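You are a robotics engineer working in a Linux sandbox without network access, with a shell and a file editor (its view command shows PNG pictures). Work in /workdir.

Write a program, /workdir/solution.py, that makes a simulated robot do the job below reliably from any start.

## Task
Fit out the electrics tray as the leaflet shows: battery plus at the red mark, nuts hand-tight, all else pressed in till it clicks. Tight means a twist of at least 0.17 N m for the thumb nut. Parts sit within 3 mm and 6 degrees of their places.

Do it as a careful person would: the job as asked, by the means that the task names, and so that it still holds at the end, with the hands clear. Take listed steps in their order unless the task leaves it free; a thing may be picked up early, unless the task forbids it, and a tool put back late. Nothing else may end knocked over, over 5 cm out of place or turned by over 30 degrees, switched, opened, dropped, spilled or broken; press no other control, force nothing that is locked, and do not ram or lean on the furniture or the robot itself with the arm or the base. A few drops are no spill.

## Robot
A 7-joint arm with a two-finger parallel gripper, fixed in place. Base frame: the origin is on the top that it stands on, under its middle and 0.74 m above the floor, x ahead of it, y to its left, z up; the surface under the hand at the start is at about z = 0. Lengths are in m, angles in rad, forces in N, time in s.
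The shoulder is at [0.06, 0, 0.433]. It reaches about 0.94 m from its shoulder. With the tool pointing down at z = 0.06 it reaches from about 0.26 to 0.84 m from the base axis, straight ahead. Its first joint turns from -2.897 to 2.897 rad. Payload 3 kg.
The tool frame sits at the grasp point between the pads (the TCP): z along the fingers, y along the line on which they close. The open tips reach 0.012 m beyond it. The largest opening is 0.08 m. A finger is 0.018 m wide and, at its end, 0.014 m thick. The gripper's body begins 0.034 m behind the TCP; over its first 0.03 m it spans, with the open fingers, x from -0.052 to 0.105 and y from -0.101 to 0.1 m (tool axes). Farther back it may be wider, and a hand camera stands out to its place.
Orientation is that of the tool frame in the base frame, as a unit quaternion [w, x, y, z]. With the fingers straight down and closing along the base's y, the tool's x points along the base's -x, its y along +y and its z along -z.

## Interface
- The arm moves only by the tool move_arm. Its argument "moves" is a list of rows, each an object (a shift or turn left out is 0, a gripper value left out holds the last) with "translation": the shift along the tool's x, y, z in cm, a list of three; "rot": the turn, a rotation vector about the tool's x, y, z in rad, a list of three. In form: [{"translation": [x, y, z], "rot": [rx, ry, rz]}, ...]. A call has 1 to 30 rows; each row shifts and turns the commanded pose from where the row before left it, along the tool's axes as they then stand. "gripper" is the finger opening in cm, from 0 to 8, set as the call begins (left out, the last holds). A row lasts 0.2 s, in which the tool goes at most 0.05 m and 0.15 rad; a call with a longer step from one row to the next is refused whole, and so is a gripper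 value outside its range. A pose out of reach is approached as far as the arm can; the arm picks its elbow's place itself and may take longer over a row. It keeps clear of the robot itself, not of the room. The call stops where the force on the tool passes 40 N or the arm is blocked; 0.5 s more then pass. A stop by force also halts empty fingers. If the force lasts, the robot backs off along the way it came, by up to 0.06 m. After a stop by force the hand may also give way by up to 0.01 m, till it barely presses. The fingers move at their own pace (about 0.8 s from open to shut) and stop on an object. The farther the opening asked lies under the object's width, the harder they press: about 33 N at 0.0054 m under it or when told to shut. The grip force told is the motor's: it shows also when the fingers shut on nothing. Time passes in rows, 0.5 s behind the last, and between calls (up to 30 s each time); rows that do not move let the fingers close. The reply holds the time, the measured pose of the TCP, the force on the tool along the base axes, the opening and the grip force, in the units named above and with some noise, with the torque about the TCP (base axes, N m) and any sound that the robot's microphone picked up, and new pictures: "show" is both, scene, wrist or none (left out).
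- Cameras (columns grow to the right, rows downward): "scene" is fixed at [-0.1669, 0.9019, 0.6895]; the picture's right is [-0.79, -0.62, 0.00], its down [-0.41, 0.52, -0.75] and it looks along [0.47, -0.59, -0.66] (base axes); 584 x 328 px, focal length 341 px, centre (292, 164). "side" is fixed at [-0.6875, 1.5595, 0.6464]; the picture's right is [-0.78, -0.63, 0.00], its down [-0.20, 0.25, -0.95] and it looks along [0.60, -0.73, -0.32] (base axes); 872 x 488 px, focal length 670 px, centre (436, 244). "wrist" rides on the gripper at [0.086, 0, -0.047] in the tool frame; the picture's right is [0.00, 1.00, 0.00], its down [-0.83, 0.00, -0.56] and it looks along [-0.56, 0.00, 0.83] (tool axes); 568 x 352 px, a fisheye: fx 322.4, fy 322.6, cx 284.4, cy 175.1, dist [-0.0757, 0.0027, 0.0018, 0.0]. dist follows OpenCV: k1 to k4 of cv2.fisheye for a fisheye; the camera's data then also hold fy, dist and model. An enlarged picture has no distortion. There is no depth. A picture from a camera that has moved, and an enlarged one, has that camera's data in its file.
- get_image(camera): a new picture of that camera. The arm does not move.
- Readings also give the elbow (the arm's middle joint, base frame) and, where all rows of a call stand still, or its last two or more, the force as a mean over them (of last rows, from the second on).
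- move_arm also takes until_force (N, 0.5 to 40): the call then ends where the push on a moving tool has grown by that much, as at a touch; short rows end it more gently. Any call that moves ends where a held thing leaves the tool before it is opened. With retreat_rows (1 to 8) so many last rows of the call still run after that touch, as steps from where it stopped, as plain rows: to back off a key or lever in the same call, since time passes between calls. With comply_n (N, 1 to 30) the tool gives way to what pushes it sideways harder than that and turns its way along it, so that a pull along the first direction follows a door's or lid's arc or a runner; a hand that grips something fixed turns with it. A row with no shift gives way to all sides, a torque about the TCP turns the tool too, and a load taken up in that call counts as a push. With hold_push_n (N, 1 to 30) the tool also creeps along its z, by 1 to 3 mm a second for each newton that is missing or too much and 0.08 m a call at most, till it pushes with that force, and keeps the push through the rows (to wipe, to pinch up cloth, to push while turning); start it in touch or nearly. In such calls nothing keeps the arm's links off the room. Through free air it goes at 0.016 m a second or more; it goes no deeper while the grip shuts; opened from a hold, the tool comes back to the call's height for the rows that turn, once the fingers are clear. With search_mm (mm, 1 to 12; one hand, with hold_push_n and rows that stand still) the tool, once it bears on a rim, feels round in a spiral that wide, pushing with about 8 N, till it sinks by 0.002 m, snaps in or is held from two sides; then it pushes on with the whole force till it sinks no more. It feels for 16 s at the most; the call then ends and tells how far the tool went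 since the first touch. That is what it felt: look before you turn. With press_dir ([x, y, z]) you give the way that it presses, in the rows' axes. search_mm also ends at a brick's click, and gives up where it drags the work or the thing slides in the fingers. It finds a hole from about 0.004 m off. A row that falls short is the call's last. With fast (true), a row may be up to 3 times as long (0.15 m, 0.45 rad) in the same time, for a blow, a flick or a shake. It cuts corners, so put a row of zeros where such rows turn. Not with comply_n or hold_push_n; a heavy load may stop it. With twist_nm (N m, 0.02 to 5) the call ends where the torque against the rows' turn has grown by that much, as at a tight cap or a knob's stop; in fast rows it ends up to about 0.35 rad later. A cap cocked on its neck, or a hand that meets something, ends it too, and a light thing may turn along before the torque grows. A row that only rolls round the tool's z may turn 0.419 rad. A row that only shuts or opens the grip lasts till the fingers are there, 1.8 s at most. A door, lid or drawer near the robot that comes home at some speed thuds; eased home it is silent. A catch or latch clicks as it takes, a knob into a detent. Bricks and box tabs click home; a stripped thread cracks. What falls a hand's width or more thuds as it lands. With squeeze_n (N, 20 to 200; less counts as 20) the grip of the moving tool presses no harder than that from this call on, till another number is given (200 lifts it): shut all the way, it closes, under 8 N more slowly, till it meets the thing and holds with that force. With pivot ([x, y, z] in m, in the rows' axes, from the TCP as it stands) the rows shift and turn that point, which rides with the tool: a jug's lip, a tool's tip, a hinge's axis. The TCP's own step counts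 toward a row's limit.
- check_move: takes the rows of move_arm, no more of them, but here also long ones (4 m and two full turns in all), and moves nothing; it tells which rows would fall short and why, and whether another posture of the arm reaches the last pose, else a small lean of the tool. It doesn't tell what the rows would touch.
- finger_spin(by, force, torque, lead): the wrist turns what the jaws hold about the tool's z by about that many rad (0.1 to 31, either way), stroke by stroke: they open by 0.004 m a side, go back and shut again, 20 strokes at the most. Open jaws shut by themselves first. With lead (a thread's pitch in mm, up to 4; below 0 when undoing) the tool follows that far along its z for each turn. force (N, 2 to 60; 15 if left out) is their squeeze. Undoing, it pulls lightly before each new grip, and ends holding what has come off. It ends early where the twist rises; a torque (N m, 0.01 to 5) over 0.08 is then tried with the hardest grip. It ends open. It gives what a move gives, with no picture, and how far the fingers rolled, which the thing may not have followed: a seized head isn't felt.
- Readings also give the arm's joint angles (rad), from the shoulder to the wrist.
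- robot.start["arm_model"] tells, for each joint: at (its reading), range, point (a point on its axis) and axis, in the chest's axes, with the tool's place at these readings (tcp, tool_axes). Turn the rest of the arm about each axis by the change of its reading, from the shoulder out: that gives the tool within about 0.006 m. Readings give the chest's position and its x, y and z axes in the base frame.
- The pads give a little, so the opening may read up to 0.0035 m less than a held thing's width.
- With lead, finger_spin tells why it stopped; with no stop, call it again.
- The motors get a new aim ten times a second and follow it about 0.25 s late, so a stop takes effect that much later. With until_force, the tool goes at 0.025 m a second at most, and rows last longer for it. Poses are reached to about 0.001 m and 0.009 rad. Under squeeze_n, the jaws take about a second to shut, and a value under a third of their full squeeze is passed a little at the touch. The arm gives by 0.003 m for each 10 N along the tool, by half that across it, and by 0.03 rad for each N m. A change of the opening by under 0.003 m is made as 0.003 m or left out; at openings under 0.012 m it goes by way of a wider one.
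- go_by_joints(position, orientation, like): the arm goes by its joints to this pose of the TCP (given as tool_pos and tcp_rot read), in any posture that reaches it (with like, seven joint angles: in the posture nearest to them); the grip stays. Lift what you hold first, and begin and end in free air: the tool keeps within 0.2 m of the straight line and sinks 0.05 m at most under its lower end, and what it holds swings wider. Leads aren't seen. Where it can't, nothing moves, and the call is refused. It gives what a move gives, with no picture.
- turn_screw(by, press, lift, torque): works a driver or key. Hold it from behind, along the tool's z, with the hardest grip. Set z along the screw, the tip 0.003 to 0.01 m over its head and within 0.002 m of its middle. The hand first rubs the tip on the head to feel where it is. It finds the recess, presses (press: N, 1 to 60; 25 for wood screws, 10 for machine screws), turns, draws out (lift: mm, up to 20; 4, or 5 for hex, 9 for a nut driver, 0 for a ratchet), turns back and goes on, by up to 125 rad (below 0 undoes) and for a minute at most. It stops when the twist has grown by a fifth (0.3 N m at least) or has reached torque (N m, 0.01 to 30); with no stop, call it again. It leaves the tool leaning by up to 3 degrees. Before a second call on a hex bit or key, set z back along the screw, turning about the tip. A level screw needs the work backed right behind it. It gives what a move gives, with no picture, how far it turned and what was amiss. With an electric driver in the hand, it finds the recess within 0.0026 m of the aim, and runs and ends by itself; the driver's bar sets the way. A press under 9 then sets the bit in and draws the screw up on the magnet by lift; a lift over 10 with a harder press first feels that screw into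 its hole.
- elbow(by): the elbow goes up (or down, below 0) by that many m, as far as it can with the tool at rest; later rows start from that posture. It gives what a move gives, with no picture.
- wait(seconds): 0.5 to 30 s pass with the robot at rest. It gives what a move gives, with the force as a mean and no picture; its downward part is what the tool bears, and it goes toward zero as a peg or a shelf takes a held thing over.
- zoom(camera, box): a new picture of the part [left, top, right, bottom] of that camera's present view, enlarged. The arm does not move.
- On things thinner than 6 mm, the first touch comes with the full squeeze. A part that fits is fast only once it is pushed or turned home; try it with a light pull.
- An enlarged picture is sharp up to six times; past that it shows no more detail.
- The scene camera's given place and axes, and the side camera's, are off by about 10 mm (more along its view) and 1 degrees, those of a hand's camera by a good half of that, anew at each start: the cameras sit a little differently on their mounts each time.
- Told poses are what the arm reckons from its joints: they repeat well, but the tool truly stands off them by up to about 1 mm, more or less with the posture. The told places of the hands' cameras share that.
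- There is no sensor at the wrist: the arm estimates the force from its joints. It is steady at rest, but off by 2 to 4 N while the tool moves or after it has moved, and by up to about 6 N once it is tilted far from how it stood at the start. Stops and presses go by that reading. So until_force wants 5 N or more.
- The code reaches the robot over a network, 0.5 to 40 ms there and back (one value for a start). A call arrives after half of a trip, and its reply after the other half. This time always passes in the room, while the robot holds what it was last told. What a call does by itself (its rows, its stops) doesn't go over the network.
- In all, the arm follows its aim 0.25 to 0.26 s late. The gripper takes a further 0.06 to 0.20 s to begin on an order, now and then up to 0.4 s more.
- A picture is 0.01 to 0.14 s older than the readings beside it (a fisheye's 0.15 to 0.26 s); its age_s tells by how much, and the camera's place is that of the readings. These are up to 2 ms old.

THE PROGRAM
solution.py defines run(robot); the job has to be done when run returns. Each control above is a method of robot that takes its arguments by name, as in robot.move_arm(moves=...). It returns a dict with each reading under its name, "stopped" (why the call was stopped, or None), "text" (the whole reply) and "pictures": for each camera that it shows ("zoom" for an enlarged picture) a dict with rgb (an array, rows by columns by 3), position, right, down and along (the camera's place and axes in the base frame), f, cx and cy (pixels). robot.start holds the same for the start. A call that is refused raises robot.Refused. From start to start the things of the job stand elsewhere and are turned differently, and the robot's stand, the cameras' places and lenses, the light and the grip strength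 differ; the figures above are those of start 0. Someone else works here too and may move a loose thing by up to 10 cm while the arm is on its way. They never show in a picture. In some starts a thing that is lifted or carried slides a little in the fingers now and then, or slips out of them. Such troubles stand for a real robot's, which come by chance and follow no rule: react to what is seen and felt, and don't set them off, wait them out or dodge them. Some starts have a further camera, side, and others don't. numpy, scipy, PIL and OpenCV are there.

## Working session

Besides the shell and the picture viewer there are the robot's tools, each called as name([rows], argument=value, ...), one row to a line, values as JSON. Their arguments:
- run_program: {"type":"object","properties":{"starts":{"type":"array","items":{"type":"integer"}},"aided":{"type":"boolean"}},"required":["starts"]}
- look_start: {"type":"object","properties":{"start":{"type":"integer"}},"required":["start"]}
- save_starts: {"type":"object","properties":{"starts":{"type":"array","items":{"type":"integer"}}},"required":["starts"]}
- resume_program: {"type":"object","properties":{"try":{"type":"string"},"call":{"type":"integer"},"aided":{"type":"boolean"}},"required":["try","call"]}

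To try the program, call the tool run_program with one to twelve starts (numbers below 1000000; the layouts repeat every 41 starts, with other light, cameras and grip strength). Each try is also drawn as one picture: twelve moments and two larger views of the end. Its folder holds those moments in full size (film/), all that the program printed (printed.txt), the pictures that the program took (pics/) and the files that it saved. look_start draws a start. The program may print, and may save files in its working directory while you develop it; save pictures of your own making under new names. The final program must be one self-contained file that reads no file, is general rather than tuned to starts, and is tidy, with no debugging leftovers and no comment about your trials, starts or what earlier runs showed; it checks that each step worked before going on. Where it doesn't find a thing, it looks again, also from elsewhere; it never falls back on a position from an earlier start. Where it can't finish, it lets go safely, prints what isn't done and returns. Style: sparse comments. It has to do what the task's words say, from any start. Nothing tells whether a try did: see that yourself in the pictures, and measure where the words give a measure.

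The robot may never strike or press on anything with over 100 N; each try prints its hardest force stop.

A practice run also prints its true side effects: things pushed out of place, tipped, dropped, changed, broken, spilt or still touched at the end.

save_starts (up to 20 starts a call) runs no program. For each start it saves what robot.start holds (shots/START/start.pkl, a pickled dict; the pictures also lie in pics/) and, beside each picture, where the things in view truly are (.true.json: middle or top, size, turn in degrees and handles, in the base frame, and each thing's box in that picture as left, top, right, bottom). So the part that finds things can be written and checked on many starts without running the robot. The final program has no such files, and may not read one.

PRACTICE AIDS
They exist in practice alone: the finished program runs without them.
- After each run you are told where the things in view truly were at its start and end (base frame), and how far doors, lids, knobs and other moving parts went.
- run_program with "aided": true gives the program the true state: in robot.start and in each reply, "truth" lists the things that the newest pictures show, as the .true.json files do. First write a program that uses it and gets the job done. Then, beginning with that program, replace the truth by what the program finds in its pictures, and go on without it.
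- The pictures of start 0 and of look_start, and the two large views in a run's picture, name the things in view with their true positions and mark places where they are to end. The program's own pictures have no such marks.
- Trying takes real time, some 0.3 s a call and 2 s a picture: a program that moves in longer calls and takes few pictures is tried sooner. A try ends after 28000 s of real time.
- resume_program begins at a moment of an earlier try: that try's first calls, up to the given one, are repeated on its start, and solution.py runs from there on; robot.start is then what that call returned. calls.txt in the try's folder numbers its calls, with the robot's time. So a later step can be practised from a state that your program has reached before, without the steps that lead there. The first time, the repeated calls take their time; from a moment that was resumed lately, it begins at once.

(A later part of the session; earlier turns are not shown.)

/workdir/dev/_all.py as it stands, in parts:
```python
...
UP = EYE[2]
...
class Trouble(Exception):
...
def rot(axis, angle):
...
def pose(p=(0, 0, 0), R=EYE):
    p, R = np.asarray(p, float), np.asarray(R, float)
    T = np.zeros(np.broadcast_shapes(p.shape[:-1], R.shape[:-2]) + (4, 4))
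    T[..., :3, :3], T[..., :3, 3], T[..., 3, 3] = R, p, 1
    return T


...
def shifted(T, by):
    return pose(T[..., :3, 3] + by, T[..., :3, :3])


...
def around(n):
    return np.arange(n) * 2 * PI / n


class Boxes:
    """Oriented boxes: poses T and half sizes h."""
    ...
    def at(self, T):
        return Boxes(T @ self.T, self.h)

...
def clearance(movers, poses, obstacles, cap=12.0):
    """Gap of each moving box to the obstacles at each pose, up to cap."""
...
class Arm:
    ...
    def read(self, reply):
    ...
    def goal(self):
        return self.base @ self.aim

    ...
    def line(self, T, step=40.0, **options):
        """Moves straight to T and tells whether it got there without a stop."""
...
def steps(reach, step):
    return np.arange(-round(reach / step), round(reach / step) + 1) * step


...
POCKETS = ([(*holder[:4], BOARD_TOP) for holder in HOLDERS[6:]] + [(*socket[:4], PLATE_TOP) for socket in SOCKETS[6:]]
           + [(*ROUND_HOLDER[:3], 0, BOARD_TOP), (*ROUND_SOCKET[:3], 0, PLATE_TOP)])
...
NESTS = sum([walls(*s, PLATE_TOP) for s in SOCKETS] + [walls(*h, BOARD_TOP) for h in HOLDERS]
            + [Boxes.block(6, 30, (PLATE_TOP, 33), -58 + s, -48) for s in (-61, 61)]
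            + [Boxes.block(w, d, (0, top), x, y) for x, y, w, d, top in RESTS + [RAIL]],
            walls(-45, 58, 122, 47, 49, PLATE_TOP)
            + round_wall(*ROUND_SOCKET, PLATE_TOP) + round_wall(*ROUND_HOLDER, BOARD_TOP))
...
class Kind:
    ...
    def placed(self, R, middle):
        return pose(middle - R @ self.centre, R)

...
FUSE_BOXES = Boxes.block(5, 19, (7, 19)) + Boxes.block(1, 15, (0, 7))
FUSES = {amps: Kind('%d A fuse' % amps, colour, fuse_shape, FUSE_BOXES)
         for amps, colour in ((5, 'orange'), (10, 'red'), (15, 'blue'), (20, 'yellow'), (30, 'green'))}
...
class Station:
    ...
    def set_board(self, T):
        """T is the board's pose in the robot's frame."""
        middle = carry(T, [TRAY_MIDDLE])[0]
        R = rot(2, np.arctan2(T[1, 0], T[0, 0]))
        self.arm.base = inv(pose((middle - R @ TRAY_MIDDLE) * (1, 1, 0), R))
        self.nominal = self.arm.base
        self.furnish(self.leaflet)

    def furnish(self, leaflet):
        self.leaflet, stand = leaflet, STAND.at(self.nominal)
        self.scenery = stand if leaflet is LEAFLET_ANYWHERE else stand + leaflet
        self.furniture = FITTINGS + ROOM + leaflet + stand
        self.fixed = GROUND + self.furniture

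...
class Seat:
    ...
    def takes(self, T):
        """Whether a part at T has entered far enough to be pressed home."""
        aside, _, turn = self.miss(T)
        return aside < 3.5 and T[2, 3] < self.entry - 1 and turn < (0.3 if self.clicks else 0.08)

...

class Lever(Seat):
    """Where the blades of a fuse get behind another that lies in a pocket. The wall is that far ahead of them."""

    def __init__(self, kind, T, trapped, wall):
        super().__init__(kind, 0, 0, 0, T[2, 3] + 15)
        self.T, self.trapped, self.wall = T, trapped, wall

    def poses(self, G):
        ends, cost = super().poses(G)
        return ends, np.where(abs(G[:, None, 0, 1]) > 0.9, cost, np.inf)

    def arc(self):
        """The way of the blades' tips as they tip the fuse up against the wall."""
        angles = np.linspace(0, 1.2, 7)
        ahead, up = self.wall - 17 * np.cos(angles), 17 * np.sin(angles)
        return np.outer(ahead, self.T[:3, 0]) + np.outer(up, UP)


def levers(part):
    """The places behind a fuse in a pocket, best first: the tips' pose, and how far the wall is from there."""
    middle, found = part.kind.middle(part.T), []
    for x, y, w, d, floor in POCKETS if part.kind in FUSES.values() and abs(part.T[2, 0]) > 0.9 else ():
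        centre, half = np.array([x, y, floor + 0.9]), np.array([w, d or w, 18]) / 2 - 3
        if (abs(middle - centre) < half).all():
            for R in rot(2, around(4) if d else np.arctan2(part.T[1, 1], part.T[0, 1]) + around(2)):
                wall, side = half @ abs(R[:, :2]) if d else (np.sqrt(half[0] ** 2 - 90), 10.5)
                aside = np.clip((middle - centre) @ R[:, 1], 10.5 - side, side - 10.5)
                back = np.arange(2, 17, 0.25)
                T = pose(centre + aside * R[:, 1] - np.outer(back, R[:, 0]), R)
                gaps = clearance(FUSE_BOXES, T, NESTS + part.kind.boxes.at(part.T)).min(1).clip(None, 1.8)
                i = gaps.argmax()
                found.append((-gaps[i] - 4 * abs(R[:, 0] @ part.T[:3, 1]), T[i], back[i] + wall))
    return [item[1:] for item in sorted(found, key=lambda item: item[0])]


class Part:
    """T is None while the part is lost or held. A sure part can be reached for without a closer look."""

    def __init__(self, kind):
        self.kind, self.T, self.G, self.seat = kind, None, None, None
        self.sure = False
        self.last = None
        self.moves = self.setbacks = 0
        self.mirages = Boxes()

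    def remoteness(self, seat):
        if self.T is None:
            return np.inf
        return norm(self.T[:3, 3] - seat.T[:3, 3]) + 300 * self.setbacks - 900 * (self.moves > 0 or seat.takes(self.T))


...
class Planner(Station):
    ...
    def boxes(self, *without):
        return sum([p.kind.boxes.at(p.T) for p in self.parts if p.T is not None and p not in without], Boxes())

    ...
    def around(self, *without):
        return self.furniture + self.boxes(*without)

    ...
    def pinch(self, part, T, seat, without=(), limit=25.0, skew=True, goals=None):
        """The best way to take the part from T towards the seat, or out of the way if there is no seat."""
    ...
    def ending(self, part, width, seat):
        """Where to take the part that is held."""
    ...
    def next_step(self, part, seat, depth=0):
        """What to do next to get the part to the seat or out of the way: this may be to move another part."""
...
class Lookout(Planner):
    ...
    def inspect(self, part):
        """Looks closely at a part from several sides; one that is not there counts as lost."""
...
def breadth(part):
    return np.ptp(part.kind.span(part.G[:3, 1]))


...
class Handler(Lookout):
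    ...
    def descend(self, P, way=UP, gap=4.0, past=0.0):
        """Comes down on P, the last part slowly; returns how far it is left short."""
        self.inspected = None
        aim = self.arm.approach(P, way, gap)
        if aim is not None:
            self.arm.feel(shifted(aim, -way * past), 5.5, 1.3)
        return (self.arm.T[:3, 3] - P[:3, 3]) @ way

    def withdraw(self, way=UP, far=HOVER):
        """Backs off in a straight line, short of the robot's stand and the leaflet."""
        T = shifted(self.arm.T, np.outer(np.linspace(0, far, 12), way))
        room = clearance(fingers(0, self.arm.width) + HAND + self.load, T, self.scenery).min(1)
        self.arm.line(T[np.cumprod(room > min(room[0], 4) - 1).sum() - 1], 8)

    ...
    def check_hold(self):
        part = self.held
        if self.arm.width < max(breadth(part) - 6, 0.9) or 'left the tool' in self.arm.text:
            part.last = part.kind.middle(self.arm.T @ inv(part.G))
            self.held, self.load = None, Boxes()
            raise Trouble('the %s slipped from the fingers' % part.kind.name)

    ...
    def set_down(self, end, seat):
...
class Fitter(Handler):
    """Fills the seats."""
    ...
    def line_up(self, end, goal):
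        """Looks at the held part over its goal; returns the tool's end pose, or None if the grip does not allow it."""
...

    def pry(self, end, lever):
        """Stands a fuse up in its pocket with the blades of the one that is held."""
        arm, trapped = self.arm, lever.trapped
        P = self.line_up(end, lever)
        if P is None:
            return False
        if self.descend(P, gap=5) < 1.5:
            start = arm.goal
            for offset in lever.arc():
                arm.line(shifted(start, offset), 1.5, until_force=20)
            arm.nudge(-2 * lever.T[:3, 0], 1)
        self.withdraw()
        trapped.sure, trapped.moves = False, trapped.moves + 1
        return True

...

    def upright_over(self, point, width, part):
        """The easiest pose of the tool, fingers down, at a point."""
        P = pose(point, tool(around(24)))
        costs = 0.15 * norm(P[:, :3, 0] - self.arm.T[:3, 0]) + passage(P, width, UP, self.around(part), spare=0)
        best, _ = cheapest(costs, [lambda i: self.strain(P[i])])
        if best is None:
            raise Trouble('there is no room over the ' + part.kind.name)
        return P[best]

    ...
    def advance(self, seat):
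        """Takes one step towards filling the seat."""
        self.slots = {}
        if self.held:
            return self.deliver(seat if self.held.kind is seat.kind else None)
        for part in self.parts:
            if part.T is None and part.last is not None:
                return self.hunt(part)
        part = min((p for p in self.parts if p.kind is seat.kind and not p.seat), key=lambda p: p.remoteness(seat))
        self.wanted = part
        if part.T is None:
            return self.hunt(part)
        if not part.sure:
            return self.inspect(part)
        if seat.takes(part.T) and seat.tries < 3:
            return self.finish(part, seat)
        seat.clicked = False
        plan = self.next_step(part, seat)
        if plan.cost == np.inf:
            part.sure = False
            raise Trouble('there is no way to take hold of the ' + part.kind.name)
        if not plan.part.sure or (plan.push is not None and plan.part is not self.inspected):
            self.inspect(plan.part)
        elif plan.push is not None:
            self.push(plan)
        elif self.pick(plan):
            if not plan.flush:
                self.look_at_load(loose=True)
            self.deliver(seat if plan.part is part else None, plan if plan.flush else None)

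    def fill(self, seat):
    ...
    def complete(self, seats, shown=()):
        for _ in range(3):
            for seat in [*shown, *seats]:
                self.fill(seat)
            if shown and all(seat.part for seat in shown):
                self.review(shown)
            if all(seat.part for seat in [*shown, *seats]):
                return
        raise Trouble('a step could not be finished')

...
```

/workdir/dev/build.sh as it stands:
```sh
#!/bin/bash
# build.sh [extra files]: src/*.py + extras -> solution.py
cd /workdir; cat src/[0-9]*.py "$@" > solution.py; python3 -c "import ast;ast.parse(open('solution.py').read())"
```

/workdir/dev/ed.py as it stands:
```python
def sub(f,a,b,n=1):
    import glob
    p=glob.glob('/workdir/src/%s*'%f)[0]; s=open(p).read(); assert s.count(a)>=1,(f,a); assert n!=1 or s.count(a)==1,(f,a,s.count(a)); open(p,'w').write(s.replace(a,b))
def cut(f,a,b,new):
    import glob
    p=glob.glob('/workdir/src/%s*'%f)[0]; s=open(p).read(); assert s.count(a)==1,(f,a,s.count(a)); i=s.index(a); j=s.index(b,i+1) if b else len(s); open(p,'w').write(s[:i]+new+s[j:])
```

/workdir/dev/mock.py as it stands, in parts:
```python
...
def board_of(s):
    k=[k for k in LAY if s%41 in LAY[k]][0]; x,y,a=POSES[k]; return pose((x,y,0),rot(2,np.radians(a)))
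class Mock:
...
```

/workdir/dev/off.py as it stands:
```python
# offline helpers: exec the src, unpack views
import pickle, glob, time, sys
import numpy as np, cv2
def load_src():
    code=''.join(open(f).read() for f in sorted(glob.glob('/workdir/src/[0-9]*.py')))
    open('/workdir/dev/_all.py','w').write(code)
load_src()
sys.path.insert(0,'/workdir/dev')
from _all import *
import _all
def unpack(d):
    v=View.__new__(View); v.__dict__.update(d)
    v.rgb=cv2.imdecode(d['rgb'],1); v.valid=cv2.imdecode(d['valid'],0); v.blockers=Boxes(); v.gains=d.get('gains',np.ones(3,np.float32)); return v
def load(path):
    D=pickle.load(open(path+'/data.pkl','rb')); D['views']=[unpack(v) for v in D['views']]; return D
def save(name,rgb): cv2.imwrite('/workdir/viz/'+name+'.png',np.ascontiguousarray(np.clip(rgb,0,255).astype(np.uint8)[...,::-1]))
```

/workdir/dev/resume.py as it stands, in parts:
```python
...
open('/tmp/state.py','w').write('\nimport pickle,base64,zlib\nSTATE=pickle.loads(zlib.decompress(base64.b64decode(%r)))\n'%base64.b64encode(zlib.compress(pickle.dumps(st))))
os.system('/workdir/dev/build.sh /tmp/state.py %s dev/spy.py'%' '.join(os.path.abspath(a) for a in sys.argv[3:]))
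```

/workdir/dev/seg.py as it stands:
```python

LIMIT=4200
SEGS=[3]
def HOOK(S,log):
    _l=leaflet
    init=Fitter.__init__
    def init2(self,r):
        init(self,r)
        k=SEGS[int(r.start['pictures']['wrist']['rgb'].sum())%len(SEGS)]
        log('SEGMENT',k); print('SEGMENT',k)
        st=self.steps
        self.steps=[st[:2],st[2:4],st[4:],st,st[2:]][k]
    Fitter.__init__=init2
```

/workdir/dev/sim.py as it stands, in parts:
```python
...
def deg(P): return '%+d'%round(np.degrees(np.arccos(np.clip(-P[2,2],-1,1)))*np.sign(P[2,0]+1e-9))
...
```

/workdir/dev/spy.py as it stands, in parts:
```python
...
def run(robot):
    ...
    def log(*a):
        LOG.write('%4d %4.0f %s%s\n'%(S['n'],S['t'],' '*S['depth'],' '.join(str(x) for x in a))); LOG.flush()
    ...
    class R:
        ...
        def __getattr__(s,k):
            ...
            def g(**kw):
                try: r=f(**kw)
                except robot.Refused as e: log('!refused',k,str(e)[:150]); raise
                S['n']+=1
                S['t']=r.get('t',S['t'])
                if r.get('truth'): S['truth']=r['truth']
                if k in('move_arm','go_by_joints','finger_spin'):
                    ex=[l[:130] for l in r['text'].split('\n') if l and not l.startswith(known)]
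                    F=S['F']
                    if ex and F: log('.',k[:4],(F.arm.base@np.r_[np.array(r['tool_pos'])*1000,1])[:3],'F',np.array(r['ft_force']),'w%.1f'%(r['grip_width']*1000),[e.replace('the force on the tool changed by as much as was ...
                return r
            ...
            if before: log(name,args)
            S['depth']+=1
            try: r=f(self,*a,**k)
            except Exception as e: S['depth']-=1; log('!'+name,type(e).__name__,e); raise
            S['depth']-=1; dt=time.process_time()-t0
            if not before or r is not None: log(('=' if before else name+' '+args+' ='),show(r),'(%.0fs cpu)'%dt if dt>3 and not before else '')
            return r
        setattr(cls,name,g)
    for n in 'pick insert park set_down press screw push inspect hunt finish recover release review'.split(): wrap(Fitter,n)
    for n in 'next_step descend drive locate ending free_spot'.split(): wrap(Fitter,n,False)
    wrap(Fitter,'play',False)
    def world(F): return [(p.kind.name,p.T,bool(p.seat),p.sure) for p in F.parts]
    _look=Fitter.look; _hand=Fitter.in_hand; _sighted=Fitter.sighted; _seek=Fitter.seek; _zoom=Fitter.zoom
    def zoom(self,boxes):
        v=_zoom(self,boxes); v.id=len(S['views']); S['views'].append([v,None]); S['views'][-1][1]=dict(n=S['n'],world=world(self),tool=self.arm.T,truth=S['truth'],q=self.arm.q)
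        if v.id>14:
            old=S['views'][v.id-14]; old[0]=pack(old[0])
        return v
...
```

```bash
cd /workdir; cat dev/sim.py dev/st.py dev/ed.py; wc dev/mock.py; head -40 dev/mock.py
```

```text
# planner-only simulation on detected poses
from det import *
def deg(P): return '%+d'%round(np.degrees(np.arccos(np.clip(-P[2,2],-1,1)))*np.sign(P[2,0]+1e-9))
def setup(st):
    S=Planner(Mock(st if os.path.exists('/workdir/shots/%d'%st) else 0)); S.set_board(board_of(st)); S.furnish(Boxes(*pickle.load(open('leaf.pkl','rb'))[st]))
    for i,d in enumerate(pickle.load(open('det_%d.pkl'%st,'rb'))):
        p=Part(ORDER[i][1]); p.T=d[1]; S.parts.append(p)
    return S
def simulate(st,only=None):
    S=setup(st); out=[]; t00=time.time(); n=0
    for k,seat in enumerate(sum(leaflet(),[])):
        cands=[p for p in S.parts if p.kind is seat.kind and not p.seat and p.T is not None]
        if not cands: continue
        part=cands[0]; log=[]; t0=time.time()
        for step in range(7 if only is None or k in only else 0):
            S.slots={}
            plan=S.next_step(part,seat)
            if plan.cost==np.inf: log.append('STUCK'); break
            p=plan.part; nm='' if p is part else '[%s]'%p.kind.name[:7]; n+=1
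            if plan.push is not None: p.T=shifted(p.T,plan.push-unit(plan.push)*2.5); log.append('%spush%s:%.1f'%(nm,plan.push[:2].round(),plan.cost)); continue
            f='f' if p.kind in FUSES.values() and plan.width<9 else ''
            if plan.goal is seat: log.append('%s%s>%s:%.1f'%(f,deg(plan.P),deg(plan.end@plan.G),plan.cost)); break
            p.moves+=1; p.G=plan.G
            if plan.goal:
                log.append('%s%s>%s^%.0f@S%d:%.1f'%(f,deg(plan.P),deg(plan.end@plan.G),plan.end[2,3]-plan.goal.T[2,3],plan.goal.T[0,3],plan.cost)); p.T=plan.goal.T; continue
            T0=p.T; p.T=None
            try: T=S.free_spot(p,plan.end,plan.width,p.kind.middle(T0),seat if p is part else None)
            except Trouble: log.append('NOSPOT'); break
            p.T=T; log.append('%s%s%s%s>%s@%d,%d%s:%.1f'%(nm,f,'' if plan.flush else '~',deg(plan.P),deg(T@plan.G),*p.kind.middle(T)[:2],'U' if T[2,2]>.9 else 'L',plan.cost))
        part.T=seat.T; part.seat=seat
        if log: out.append('%s %s%s'%(seat.kind.name[:6].strip(),' '.join(log),' (%.0fs)'%(time.time()-t0) if time.time()-t0>8 else ''))
    print(st,'%.0fs'%(time.time()-t00),n,' | '.join(out),flush=True)
if __name__=='__main__':
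    only=None if sys.argv[1]=='all' else list(map(int,sys.argv[1].split(',')))
    for st in sys.argv[2:]: simulate(int(st),only)
# st.py: offline Fitter in the state of a run
from sv import *
def state(run,call,D=None):
    D=D or spy(run); st=[s for s in D['states'] if s['n']<=call][-1]; start=int(run.split('start')[1])
    M=Mock(0); M.start={**M.start,**st['start']}; M.J=Joints(M.start)
    F=Fitter(M)
    for k in('mount','correction','gains','nominal'): setattr(F,k,st[k])
    F.arm.base=F.nominal; F.furnish(Boxes(*st["leaflet"]) if "leaflet" in st else LEAFLET.at(pose((0,229,3)))); F.arm.base=st['base']
    ms=[m for v,m in D['views'] if m['n']<=call]; m=ms[-1]
    world=m['world'] if m['n']>st['n'] else st['world']
    for p,(name,T,seated,sure) in zip(F.parts,world): p.T=T; p.sure=sure; p.last=None if T is None else p.kind.middle(T)
    for s,i in zip(sum(F.steps,[]),st['seats']):
        if i is not None: s.part=F.parts[i]; s.part.seat=s
    if st['held']: F.held=F.parts[st['held'][0]]; F.held.G=st['held'][1]; F.held.T=None; F.load=F.held.kind.boxes.at(inv(F.held.G))
    M.q=np.array(st['q'] if 'q' in st and st['n']>=m['n'] else m['q']); F.arm.read(M.reply()); F.arm.aim=F.arm.told
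    F.D=D
    return F
def sub(f,a,b,n=1):
    import glob
    p=glob.glob('/workdir/src/%s*'%f)[0]; s=open(p).read(); assert s.count(a)>=1,(f,a); assert n!=1 or s.count(a)==1,(f,a,s.count(a)); open(p,'w').write(s.replace(a,b))
def cut(f,a,b,new):
    import glob
    p=glob.glob('/workdir/src/%s*'%f)[0]; s=open(p).read(); assert s.count(a)==1,(f,a,s.count(a)); i=s.index(a); j=s.index(b,i+1) if b else len(s); open(p,'w').write(s[:i]+new+s[j:])
  28   96 1731 dev/mock.py
# kinematic mock of the robot for planner tests
from off import *
POSES=dict(A=(285,280,-90),B=(235,380,-90),C=(470,68,-135),D=(285,380,-90),E=(285,180,-90),F=(400,-4,-135),G=(380,-235,180),H=(380,-285,180),I=(435,103,-135))
LAY=dict(A=[0,8,11,14,18,28,39,20],B=[1,4,9,34],C=[2,7,10,13,15,22],I=[26],D=[3,5,23,24,31,33,37],E=[6,16,21,25,29,38,40],F=[12,19,30],G=[17,32],H=[36,27,35])
def board_of(s):
    k=[k for k in LAY if s%41 in LAY[k]][0]; x,y,a=POSES[k]; return pose((x,y,0),rot(2,np.radians(a)))
class Mock:
    class Refused(Exception): pass
    def __init__(s,start=0):
        s.start=pickle.load(open('/workdir/shots/%d/start.pkl'%start,'rb'))
        s.J=Joints(s.start); s.q=np.array(s.start['joint angles']); s.w=0.08; s.log=[]
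    def reply(s):
        T=s.J.forward(s.q); x,y,z,w=Rotation.from_matrix(T[:3,:3]).as_quat()
        return {'tcp_rot':[w,x,y,z],'tool_pos':T[:3,3]/1000,'joint angles':s.q,'wrist_torque':[0,0,0],'grip_width':s.w,'ft_force':[0,0,0],'text':'','stopped':None}
    def go_by_joints(s,position,orientation,like):
        s.log.append(('j',round(float(abs(s.q-like).max()),1))); s.q=np.array(like); return s.reply()
    def wait(s,seconds): return s.reply()
    def move_arm(s,moves,gripper=None,**k):
        if gripper is not None: s.w=gripper/100
        T=s.J.forward(s.q)
        for m in moves:
            T=T@pose(np.array(m.get('translation',[0,0,0]))*10,spin(m.get('rot',[0,0,0])))
            q=s.J.follow(s.q,T)
            if q is None or s.J.slack(q)<0: s.log.append(('short',)); r=s.reply(); r['text']='fell short'; return r
            s.q=q
        s.log.append(('l',)); return s.reply()
def station(start):
    S=Station(Mock(start)); S.set_board(board_of(start)); return S
```

```bash
cd /workdir; cat src/50_station*
```

```text
# ---------------------------------------------------------------- moving about and looking

BERTH = 22.0


class Station:
    """The arm and its camera at the bench."""

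    def __init__(self, robot):
        self.robot = robot
        self.arm = Arm(robot)
        self.joints = self.arm.joints
        self.lens = robot.start['pictures']['wrist']
        self.mount = inv(self.arm.told) @ View([self.lens], None, 0).mount
        self.correction = np.eye(4)
        self.gains = np.ones(3, np.float32)
        self.fixed = self.scenery = STAND
        self.leaflet = LEAFLET_ANYWHERE
        self.loose = Boxes()
        self.load = Boxes()

    def obstacles(self):
        return self.fixed + self.loose

    def arm_clearance(self, q, obstacles=None):
        centres, radii = self.joints.balls(q)
        obstacles = self.obstacles() if obstacles is None else obstacles
        return (obstacles.distance(carry(self.arm.base, centres)).min(-1) - radii).min(-1)

    def posture(self, T, also=(), obstacles=None, margin=12):
        """The easiest clear posture at T from which the other poses can be reached, and its strain."""
        to_base = inv(self.arm.base)
        q = self.joints.postures(to_base @ T)
        strain = self.joints.strain(q)
        for _ in range(5):
            if not len(q) or strain.min() > 3:
                break
            best = strain.argmin()
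            way = [q[best]]
            for other in also:
                way.append(self.joints.follow(way[-1], to_base @ other))
                if way[-1] is None or self.joints.slack(way[-1]) < 0.04:
                    break
            else:
                if self.arm_clearance(np.array(way), obstacles).min() > margin:
                    return way[-1], float(self.joints.strain(np.array(way)).max())
            keep = abs(q - q[best]).max(1) > 0.35
            q, strain = q[keep], strain[keep]
        return None, np.inf

    def gaps(self, q):
        """The room round the hand and round the arm's links in each posture."""
        movers = fingers(self.arm.width, self.arm.width) + HAND + self.load
        T = self.arm.base @ self.joints.forward(q)
        return clearance(movers, T, self.obstacles(), BERTH).min(1), np.minimum(self.arm_clearance(q), BERTH)

    def hazard(self, a, b):
        """The cost of swinging between two postures: for passing close to things, and for carrying a load high."""
        length = abs(b - a).max()
        count = 6 + max(14 * length, norm(self.joints.forward(a) - self.joints.forward(b)).sum() / 25)
        q = a + np.linspace(0, 1, int(count))[:, None] * (b - a)
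        hand, links = self.gaps(q)
        if hand.min() < min(hand[0], hand[-1], 7) - 1.5 or links.min() < min(links[0], links[-1], 14) - 3:
            return np.inf
        p = self.joints.forward(q)[:, :3, 3]
        chord = np.linspace(p[0], p[-1], 20)
        if norm(p[:, None] - chord).min(1).max() > 170 or p[:, 2].min() < chord[:, 2].min() - 40:
            return np.inf
        due = np.minimum(hand[0] + 0.15 * norm(p - p[0]), hand[-1] + 0.15 * norm(p - p[-1]))
        height = bool(len(self.load.h)) * max(p[:, 2].mean() - 80, 0)
        return 0.5 * (np.minimum(due, BERTH) - hand - 1).clip(0).max() + length * height / 100

    def raised(self, q, height):
        T = self.arm.base @ self.joints.forward(q)
        if T[2, 3] >= height:
            return q
        outward = unit((T[:3, 3] - self.arm.base[:3, 3]) * (1, 1, 0))
        for out in (0, 50, 110, -60):
            up = self.joints.follow(q, inv(self.arm.base) @ shifted(T, UP * (height - T[2, 3]) + outward * out))
            if up is not None and self.joints.slack(up) > 0.02:
                return up
        return q

    def aside(self, q):
        """The nearest posture level with q from which the hand can rise."""
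        for far, heading in [(0, 0), *grid((30, 60, 100, 150), around(8))]:
            side = self.joints.follow(q, shifted(self.joints.forward(q), far * rot(2, heading)[:, 0]))
            if side is not None and self.joints.slack(side) > 0.02:
                if self.hazard(q, side) + self.hazard(side, self.raised(side, 150)) < np.inf:
                    return side
        return q

    def stopovers(self, ends):
        ends = [*map(self.aside, ends), ends.mean(0)]
        stops = [self.raised(end, height) for end in ends for height in (0, 115, 150, 200, 280, 380)]
        for end, (shoulder, elbow) in itertools.product(ends, ((0, 2.1), (-0.45, 2.4))):
            stops += [np.r_[end[0], shoulder, 0, elbow, end[4:]], np.r_[end[0], shoulder, 0, elbow, 0, 1.1, end[6]]]
        stops = np.unique(stops, axis=0)
        return stops[np.minimum(*self.gaps(stops)) > 5]

    def above(self, q):
        """The posture straight over q, as little higher as gives the hand room to swing, and how much higher it is."""
        ways, lifts = [q], (0, 10, 22, 36, 52, 70)
        for lift in lifts[1:]:
            up = self.joints.follow(ways[-1], shifted(self.joints.forward(q), UP * lift))
            if up is None or self.joints.slack(up) < 0.04:
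                break
            ways.append(up)
        room = np.minimum(*self.gaps(np.array(ways)))
        best = np.where(np.cumprod(room > min(room[0], 4) - 0.5), np.minimum(room, 10), -np.inf).argmax()
        return ways[best], lifts[best]

    def route(self, q, barred):
        """The postures on the way to q, which is as low as is safe and has none of the barred legs."""
        stops = np.array([self.arm.q, q])
        if barred or self.hazard(*stops) > 0.8:
            stops = np.r_[stops, self.stopovers(stops)]
        costs = abs(stops[:, None] - stops).max(-1) + 0.5
        for leg in barred:
            costs[np.ix_(*[abs(stops - end).max(1) < 0.2 for end in leg])] = np.inf
        known = set()
        while True:
            before = dijkstra(np.where(costs < np.inf, costs, 0), indices=0, return_predecessors=True)[1]
            if before[1] < 0:
                raise Trouble('there is no clear way to a place')
            way = [1]
            while way[0] != 0:
                way.insert(0, before[way[0]])
            legs = [leg for leg in zip(way, way[1:]) if leg not in known]
            if not legs:
                return stops[way[1:]]
            for i, j in legs:
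                costs[i, j] += self.hazard(stops[i], stops[j])
                known.add((i, j))

    def travel(self, T, q):
        """Goes through free air to T, which the posture q reaches."""
        rise, (q, lift), barred = self.above(self.arm.q)[1], self.above(q), []
        if rise:
            self.arm.nudge(UP * rise, 15)
        while len(barred) < 25:
            way = self.route(q, barred)
            for left, stop in zip(range(len(way))[::-1], way):
                if not self.arm.swing(stop, None if left else shifted(T, UP * lift)):
                    barred.append((self.arm.q, stop))
                    break
            else:
                if not lift or self.arm.line(T, 12):
                    return
                break
        raise Trouble('the arm found no way to a place')

    def camera(self, T):
        return T @ self.mount @ self.correction

    def zoom(self, boxes):
        self.arm.rest()
        pictures = [self.robot.zoom(camera='wrist', box=box)['pictures']['zoom'] for box in boxes]
        return self.register(View(pictures, self.arm.told, self.arm.width))

    def register(self, view):
        view.T = self.arm.base @ view.mount @ self.correction
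        view.gains = self.gains
        view.blockers = fingers(view.opening, view.opening).at(self.arm.base @ view.told)
        return view

    def shoot(self, points, grain=0.5):
        """A view that takes in the points, with pixels of at most about grain mm."""
        p = carry(inv(self.camera(self.arm.T)), points)
        xy = np.clip(p[:, :2] / np.maximum(p[:, 2:], 10), (-0.7, -0.58), (0.7, 0.5))
        lo, extent = xy.min(0), np.maximum(np.ptp(xy, axis=0), 0.05)
        counts = np.ceil(extent / (540 * grain / max(p[:, 2].mean(), 40)))
        half = max(0.525 * (extent / counts).max(), 0.14)
        boxes = []
        for tile in grid(*map(range, counts.astype(int))):
            corners = lo + extent * (tile + 0.5) / counts + half * grid((-1, 1), (-1, 1))
            theta = np.arctan(norm(corners))
            radius = theta * (1 + self.lens['dist'][0] * theta ** 2) * self.lens['f']
            uv = unit(corners) * radius[:, None] + (self.lens['cx'], self.lens['cy'])
            u, v = np.clip(uv, 0, self.lens['rgb'].shape[1::-1]).round().T
            boxes.append([int(u[:2].max()), int(v[::2].max()), int(u[2:].min()), int(v[1::2].min())])
        view = self.zoom(boxes)
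        view.middle = np.mean(points, 0)
        return view

    def relate(self, view, blockers=Boxes()):
        """Sets the view right by the bench's edges in it; returns the correction."""
        patch = Patch(view, view.middle, 600, 'bright', blockers=blockers)
        drift = inv(fit(BENCH, [patch], np.eye(4), [0.8] * 3 + [0.002] * 3, (2, 1.5, 1, 0.7), view.middle))
        view.T, view.blockers = drift @ view.T, view.blockers.at(drift)
        return drift

    def viewpoint(self, target, distance, bearing, slant=0.55, freedom=0.8):
        """A clear pose from which the camera sees the target from about this bearing and slant."""
        turn, lower, above, far = grid(steps(freedom, 0.2), (0, -0.15, 0.2), (0.15, 0, 0.3), (1, 1.25, 1.55, 2)).T
        R = tool(bearing + turn + PI, 0.6 - slant - lower - above)
        sight = (rot(2, bearing + turn) @ rot(1, slant + lower))[:, :, 2]
        eyes = target + sight * (distance * far)[:, None]
        T = pose(eyes - R @ self.mount[:3, 3], R)
        cost = abs(turn) + 1.5 * abs(lower) + 2 * abs(above - 0.15) + 1.5 * (far - 1)
        obstacles = self.obstacles()
        movers = fingers(self.arm.width, self.arm.width) + HAND + self.load
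        cost += 9 * (clearance(movers, T, obstacles, 25).min(1) < 25)
        cost += 2 * obstacles.hide(target + sight * 22, eyes)
        best = (8, None, None)
        for i in np.argsort(cost):
            if cost[i] >= best[0]:
                break
            q, strain = self.posture(T[i], margin=25)
            best = min(best, (cost[i] + strain, T[i], q), key=lambda item: item[0])
        if best[1] is None:
            raise Trouble('no place to look from')
        return best[1:]

    def find_tray(self):
        def overlook(azimuth):
            T = pose(rot(2, azimuth) @ (390, 0, 400), tool(azimuth, 0.45))
            self.travel(T, self.posture(T)[0])

        if self.arm.T[2, 3] < 330:
            self.arm.nudge(UP * (330 - self.arm.T[2, 3]))
        for azimuth in (0.2, 0.9, -0.6, -1.4, 1.6):
            overlook(azimuth)
            for T in tray_candidates(self.zoom([[0, 0, *self.lens['rgb'].shape[1::-1]]])):
                if 250 < norm(T[:2, 3]) < 700 and T[0, 3] > 0:
                    overlook(np.arctan2(T[1, 3], T[0, 3]))
                    T, share = tray_in(self.shoot(carry(T, TRAY_CORNERS), 1), T)
                    if share > 0.4:
                        return self.set_board(T)
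        raise Trouble('the tray was not found')

    def set_board(self, T):
        """T is the board's pose in the robot's frame."""
        middle = carry(T, [TRAY_MIDDLE])[0]
        R = rot(2, np.arctan2(T[1, 0], T[0, 0]))
        self.arm.base = inv(pose((middle - R @ TRAY_MIDDLE) * (1, 1, 0), R))
        self.nominal = self.arm.base
        self.furnish(self.leaflet)

    def furnish(self, leaflet):
        self.leaflet, stand = leaflet, STAND.at(self.nominal)
        self.scenery = stand if leaflet is LEAFLET_ANYWHERE else stand + leaflet
        self.furniture = FITTINGS + ROOM + leaflet + stand
        self.fixed = GROUND + self.furniture

    def survey(self, turn=0.0):
        """Views of the whole bench, from both sides."""
        views = []
        for x, bearing in ((-330, 0), (-330, PI), (0, PI), (0, 0), (330, PI), (330, 0)):
            try:
                self.travel(*self.viewpoint(np.array([x, 20.0, 10]), 400, bearing + turn, 0.45))
            except Trouble:
                continue
            views.append(self.shoot(grid((x - 200, x + 200), (-230, 245), [10]), 0.55))
        return views

    def calibrate(self):
        """Finds the camera's true place on the hand and the board's on the table; returns a survey."""
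        views, trays = [], []
        for bearing in (-PI / 2, PI, PI / 2, 0, 2.4, -0.8, 0.8, -2.4):
            aside = rot(2, bearing)[:, 1] * 70 * (-1) ** len(views)
            try:
                self.travel(*self.viewpoint(TRAY_MIDDLE + aside, 280, bearing, 0.45, 0.4))
            except Trouble:
                continue
            view = self.shoot(TRAY_CORNERS)
            T, share = tray_in(view, np.eye(4))
            if share > 0.4:
                views.append(view)
                trays.append(inv(view.T) @ T)
            if len(views) == 4:
                break
        if len(views) < 3:
            raise Trouble('the tray could not be measured')

        def board(x):
            return pose((x[6], x[7], 0), rot(2, x[8]))

        def place(x):
            return inv(self.arm.base @ np.array([view.mount for view in views]) @ moved(np.eye(4), x)) @ board(x)

        def adopt(x):
            self.correction = moved(np.eye(4), x)
            self.set_board(inv(self.arm.base) @ board(x))
            for view in views:
                self.register(view)
            x[6:] = 0

        spread = np.array([6, 6, 12, 0.015, 0.015, 0.015, 30, 30, 0.1])
        probes = TRAY_MIDDLE + grid((-90, 90), (-50, 50), [0])
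        x = np.zeros(9)
        for _ in range(3):
            miss = [carry(place(x + d), probes).ravel() for d in np.r_[[0 * x], np.diag(spread * 1e-3)]]
            J, r = np.transpose(miss[1:] - miss[0]) * 1e3, miss[0] - carry(np.array(trays), probes).ravel()
            x += np.linalg.solve(J.T @ J + np.eye(9), -J.T @ r - x / spread) * spread
        adopt(x)
        self.gains = white_balance(views)
        survey = self.survey()
        views += survey
        patches = [Patch(view, view.middle, 600, 'bright') for view in views]
        adopt(align(BENCH, patches, place, spread, (5, 4, 3, 2, 1.5, 1, 0.7), x))
        self.furnish(leaflet_in(survey))
        return survey
```

```bash
cd /workdir/dev; cat > e.py <<'EOF'
from ed import *
cut('62','class Lever(Seat):','class Part:','''class Lever(Seat):
    """Where the blades of a fuse get behind another that lies in a pocket."""

    def __init__(self, kind, trapped):
        T, self.wall = max(levers(trapped), key=lambda item: item[0])[1:]
        super().__init__(kind, 0, 0, 0, T[2, 3] + 15)
        self.T, self.trapped = T, trapped

    def poses(self, G):
        ends, cost = super().poses(G)
        return ends, np.where(abs(G[:, None, 0, 1]) > 0.9, cost, np.inf)

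    def arc(self):
        """The way of the blades' tips as they tip the fuse up against the wall."""
        angles = np.linspace(0, 1.5, 8)
        return np.outer(self.wall - 17.5 * np.cos(angles), self.T[:3, 0]) + np.outer(17.5 * np.sin(angles), UP)


def levers(part):
    """The places behind a fuse that lies in a pocket: how good each is, its pose, and how far ahead the wall is."""
    if part.kind not in FUSES.values() or part.T is None or abs(part.T[2, 0]) < 0.6:
        return []
    middle, found = part.kind.middle(part.T), []
    for x, y, w, d, floor in POCKETS:
        centre, half = np.array([x, y, floor + 0.9]), np.array([w, d or w, 22]) / 2 - 3
        if (abs(middle - centre) < half).all():
            for R in rot(2, around(4) if d else np.arctan2(part.T[1, 1], part.T[0, 1]) + around(2)):
                wall, side = half @ abs(R[:, :2]) if d else (np.sqrt(half[0] ** 2 - 90), 10.5)
                aside = np.clip((middle - centre) @ R[:, 1], 10.5 - side, side - 10.5)
                back = np.arange(2, 17, 0.25)
                T = pose(centre + aside * R[:, 1] - np.outer(back, R[:, 0]), R)
                gaps = clearance(FUSE_BOXES, T, NESTS + part.kind.boxes.at(part.T)).min(1).clip(None, 1.8)
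                i = gaps.argmax()
                found.append((gaps[i] + 4 * abs(R[:, 0] @ part.T[:3, 1]), T[i], back[i] + wall))
    return found


''')
cut('80','    def pry(self, end, lever):','    def upright_over','''    def pry(self, trapped):
        """Stands a fuse up in its pocket with the blades of the one that is held."""
        arm, part = self.arm, self.held
        for _ in range(4):
            self.inspect(trapped)
            if not levers(trapped):
                return
            lever = Lever(part.kind, trapped)
            plan = self.ending(part, breadth(part), lever)
            P = self.line_up(plan.end.copy(), lever) if plan.goal is lever else None
            if P is None:
                return
            trapped.sure = False
            if self.descend(P, gap=5) < 1.5:
                start = arm.goal
                for offset in lever.arc():
                    arm.line(shifted(start, offset), 1.5, until_force=20)
            self.withdraw()
            self.check_hold()

    def helper_for(self, trapped):
        """The free fuse that is handiest to pry with."""
        def effort(part):
            return self.pinch(part, part.T, Lever(part.kind, trapped)).cost + 4 * (part.T[2, 2] < 0.6) - 2 * (part.moves > 0)

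        spare = [part for part in self.parts if part.kind in FUSES.values() and part.T is not None
                 and not levers(part) and not any(seat.takes(part.T) for seat in self.steps[0] if seat.kind is part.kind)]
        if not spare:
            raise Trouble('there is nothing to pry the %s up with' % trapped.kind.name)
        return min(spare, key=effort)

    def deliver(self, seat, plan=None):
        """Takes the held part towards the seat, or else sets it down."""
        part = self.held
        for attempt in range(4):
            plan = plan or self.ending(part, breadth(part), seat if attempt < 3 else None)
            if plan.cost == np.inf:
                raise Trouble('there is no way to put down the ' + part.kind.name)
            if not plan.goal:
                return self.set_down(plan.end, seat)
            if isinstance(plan.goal, Lever):
                return self.pry(plan.goal.trapped)
            if (self.insert if plan.goal is seat else self.park)(plan.end.copy(), plan.goal):
                return
            plan = None

''')
sub('80',"""            return self.deliver(seat if self.held.kind is seat.kind else None)
""","""            return self.deliver(next((s for s in [seat] + self.steps[0] if s.kind is self.held.kind and not s.part), None))
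""")
sub('80',"""        seat.clicked = False
        plan = self.next_step(part, seat)
""","""        seat.clicked = False
        if levers(part) and self.pinch(part, part.T, seat).cost > 20:
            part, trapped = self.helper_for(part), part
            seat = Lever(part.kind, trapped)
        plan = self.next_step(part, seat)
""")
sub('80',"""            for seat in [*shown, *seats]:
                self.fill(seat)
""","""            trapped = [part.kind for part in self.parts if levers(part)]
            for seat in sorted([*shown, *seats], key=lambda seat: seat.kind not in trapped):
                self.fill(seat)
""")
EOF
python3 e.py; sed -i "s/'pick insert park set_down press screw push inspect hunt finish recover release review'/'pick insert park set_down press screw push inspect hunt finish recover release review pry'/; s/'next_step descend drive locate ending free_spot'/'next_step descend drive locate ending free_spot helper_for'/" spy.py
cat det.py | head -30; cat off.py | head -20; grep -n "_all" *.py *.sh | head
```

```text
from dims import *
ORDER=[('battery',BATTERY),('cover',COVER),('ignition',IGNITION),('flasher',FLASHER),('regulator',REGULATOR),('relay',RELAY),('relay',RELAY),('bar',BAR),('nut',NUT),('nut',NUT),('cap',RED_CAP),('cap',BLACK_CAP)]+[('fuse%d'%a,FUSES[a]) for a in (30,15,10,10,20,5)]
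def detect(st,verbose=True):
    views,tr=data(st); known=Boxes(); out=[]; msg=[]; t00=time.time()
    L=Boxes(*pickle.load(open('leaf.pkl','rb'))[st]); known=L+STAND.at(inv(board_of(st)))
    for name,kind in ORDER:
        t0=time.time(); f=search(kind,views[4:],TABLE,known); dt=time.time()-t0
        if f is None: msg.append('%s NONE'%name); out.append((name,None,0,0)); continue
        known+=kind.boxes.at(f.T); out.append((name,f.T,f.share,f.resting))
        c=carry(f.T,[(kind.corners.min(0)+kind.corners.max(0))/2])[0]; tilt=np.degrees(angle_between(f.T[:3,2],UP))
        ts=[t for t in tr if t['name']==name]; m='%s %.2f %.1fs'%(name,f.share,dt); bad=f.share<0.6
        if ts:
            t=min(ts,key=lambda t:norm(t['c']-c)); e=c-t['c']; et=tilt-t['tilt']
            if norm(e)>2.2 or abs(et)>7: bad=True
            m+=' e%s tilt %d/%d'%(e.round(1),tilt,t['tilt'])
        if bad or verbose: msg.append(m)
    print(st,'%.0fs'%(time.time()-t00),*msg,sep='\n   ' if verbose else ' | ',flush=True)
    pickle.dump(out,open('det_%d.pkl'%st,'wb'))
def kind_of(i): return ORDER[i][1]
if __name__=='__main__':
    for st in sys.argv[2:]: detect(int(st),sys.argv[1]=='v')
# offline helpers: exec the src, unpack views
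import pickle, glob, time, sys
import numpy as np, cv2
def load_src():
    code=''.join(open(f).read() for f in sorted(glob.glob('/workdir/src/[0-9]*.py')))
    open('/workdir/dev/_all.py','w').write(code)
load_src()
sys.path.insert(0,'/workdir/dev')
from _all import *
import _all
def unpack(d):
    v=View.__new__(View); v.__dict__.update(d)
    v.rgb=cv2.imdecode(d['rgb'],1); v.valid=cv2.imdecode(d['valid'],0); v.blockers=Boxes(); v.gains=d.get('gains',np.ones(3,np.float32)); return v
def load(path):
    D=pickle.load(open(path+'/data.pkl','rb')); D['views']=[unpack(v) for v in D['views']]; return D
def save(name,rgb): cv2.imwrite('/workdir/viz/'+name+'.png',np.ascontiguousarray(np.clip(rgb,0,255).astype(np.uint8)[...,::-1]))
off.py:6:    open('/workdir/dev/_all.py','w').write(code)
off.py:9:from _all import *
off.py:10:import _all
t14.py:2:import _all
t31.py:2:import _all
t31.py:9:    _all.DEPTH=DEP; out=[]
t33.py:3:import _all
t33.py:14:wrap(Patch,'evidence'); wrap(Patch,'__init__'); wrap(Shape,'seen_from'); wrap(Patch,'outline'); wrap(_all,'colour_votes')
t56.py:2:import _all
```

```bash
cd /workdir/dev; export OMP_NUM_THREADS=1 OPENBLAS_NUM_THREADS=1; cat > t_pry.py <<'EOF'
from sim import *
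def setupF(st):
    S=Fitter(Mock(st if os.path.exists('/workdir/shots/%d'%st) else 0)); S.set_board(board_of(st)); S.furnish(Boxes(*pickle.load(open('leaf.pkl','rb'))[st]))
    for p,d in zip(S.parts,pickle.load(open('det_%d.pkl'%st,'rb'))): p.T=d[1]
    return S
for st in map(int,sys.argv[1:]):
    S=setupF(st); tr=[p for p in S.parts if levers(p)][0]; seat=[s for s in S.steps[0] if s.kind is tr.kind][0]
    t0=time.time(); print(st,tr.kind.name,S.pinch(tr,tr.T,seat).cost)
    for k in range(3):
        S.slots={}
        h=S.helper_for(tr); lv=Lever(h.kind,tr); pl=S.next_step(h,lv); print('  helper',h.kind.name,h.T[2,2].round(2),pl.cost,type(pl.goal).__name__,pl.push,deg(pl.P),'%.0fs'%(time.time()-t0))
        if pl.goal is lv or pl.goal is None: break
        pl.part.T=pl.goal.T; pl.part.moves+=1
    d=lv.T[:3,0]
    for flip in (1,-1):
      for gap in (2.5,4):
        R=np.array([d,flip*UP,np.cross(d,flip*UP)]).T
        tr.T=tr.kind.placed(R,lv.T[:3,3]+d*(lv.wall-gap)+UP*(9.5-0.9)+R[:,2]*3.5); S.slots={}
        pl=S.next_step(tr,seat); print('   standing',flip,gap,tr.kind.middle(tr.T).round(1),pl.cost,type(pl.goal).__name__,pl.push,pl.cost<99 and (deg(pl.P),pl.width,pl.P[:3,3].round(1),pl.part.kind.name),'%.0fs'%(time.time()-t0))
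EOF
python3 t_pry.py 2 8 & python3 t_pry.py 16 39; wait
```

```text
16 30 A fuse inf
  helper 5 A fuse 1.0 2.4305651708572324 Lever None +4 6s
   standing 1 2.5 [258.7  61.4  18.5] 10.7539552365728 NoneType None ('+0', np.float64(5.0), array([258.7,  61.4,  35.8]), '30 A fuse') 10s
   standing 1 4 [258.7  59.9  18.5] 10.7539552365728 NoneType None ('+0', np.float64(5.0), array([258.7,  59.9,  35.8]), '30 A fuse') 14s
   standing -1 2.5 [251.7  61.4  18.5] 10.7539552365728 NoneType None ('+0', np.float64(5.0), array([251.7,  61.4,  35.8]), '30 A fuse') 18s
   standing -1 4 [251.7  59.9  18.5] 10.7539552365728 NoneType None ('+0', np.float64(5.0), array([251.7,  59.9,  35.8]), '30 A fuse') 21s
39 15 A fuse inf
  helper 30 A fuse 1.0 2.22091204753115 Lever None +0 8s
   standing 1 2.5 [330.7  47.4  18.5] 10.94962215495323 NoneType None ('+0', np.float64(5.0), array([330.4,  50. ,  35.8]), '15 A fuse') 11s
   standing 1 4 [329.2  47.3  18.5] 10.975926064062575 NoneType None ('+5', np.float64(5.0), array([329.4,  44.7,  36.5]), '15 A fuse') 15s
   standing -1 2.5 [330.   54.4  18.5] 10.947466467620758 NoneType None ('+0', np.float64(5.0), array([330. ,  54.4,  35.8]), '15 A fuse') 18s
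   standing -1 4 [328.5  54.3  18.5] 10.962067767814336 NoneType None ('+5', np.float64(5.0), array([328.8,  51.7,  36.5]), '15 A fuse') 21s
2 15 A fuse inf
  helper 5 A fuse -0.0 3.1837052524454945 Slot None +45 8s
  helper 5 A fuse 1.0 1.6273125879689778 Lever None +0 14s
   standing 1 2.5 [330.3  46.2  18.5] 10.847421839757466 NoneType None ('+0', np.float64(5.0), array([330.3,  46.2,  35.8]), '15 A fuse') 17s
   standing 1 4 [328.8  46.2  18.5] 10.846405012411896 NoneType None ('+0', np.float64(5.0), array([328.8,  46.2,  35.8]), '15 A fuse') 21s
   standing -1 2.5 [330.5  53.2  18.5] 10.792291641087914 NoneType None ('+0', np.float64(5.0), array([330.5,  53.2,  35.8]), '15 A fuse') 24s
   standing -1 4 [329.   53.2  18.5] 10.797395656714025 NoneType None ('+0', np.float64(5.0), array([329. ,  53.2,  35.8]), '15 A fuse') 27s
8 15 A fuse inf
  helper 10 A fuse 1.0 2.0687330597749005 Lever None +0 7s
   standing 1 2.5 [312.5  42.   18.5] 10.899542133884419 NoneType None ('+0', np.float64(5.0), array([312.5,  42. ,  35.8]), '15 A fuse') 10s
   standing 1 4 [313.1  43.4  18.5] 10.899542133884419 NoneType None ('+0', np.float64(5.0), array([313.1,  43.4,  35.8]), '15 A fuse') 13s
   standing -1 2.5 [318.8  39.1  18.5] 10.899542133884419 NoneType None ('+0', np.float64(5.0), array([318.8,  39.1,  35.8]), '15 A fuse') 16s
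   standing -1 4 [319.5  40.5  18.5] 10.899542133884419 NoneType None ('+0', np.float64(5.0), array([319.5,  40.5,  35.8]), '15 A fuse') 19s
```

```bash
cd /workdir; python3 - <<'EOF'
p='dev/spy.py'; s=open(p).read()
s=s.replace("except robot.Refused as e: log('!refused',k,str(e)[:150]); raise","except robot.Refused as e: log('!refused',k,str(e)[:150],*([np.round(S['F'].arm.q,2).tolist(),np.round(kw['like'],2).tolist()] if 'like' in kw else [])); raise")
open(p,'w').write(s)
EOF
dev/build.sh dev/seg.py dev/spy.py
```

```text
(no output)
```

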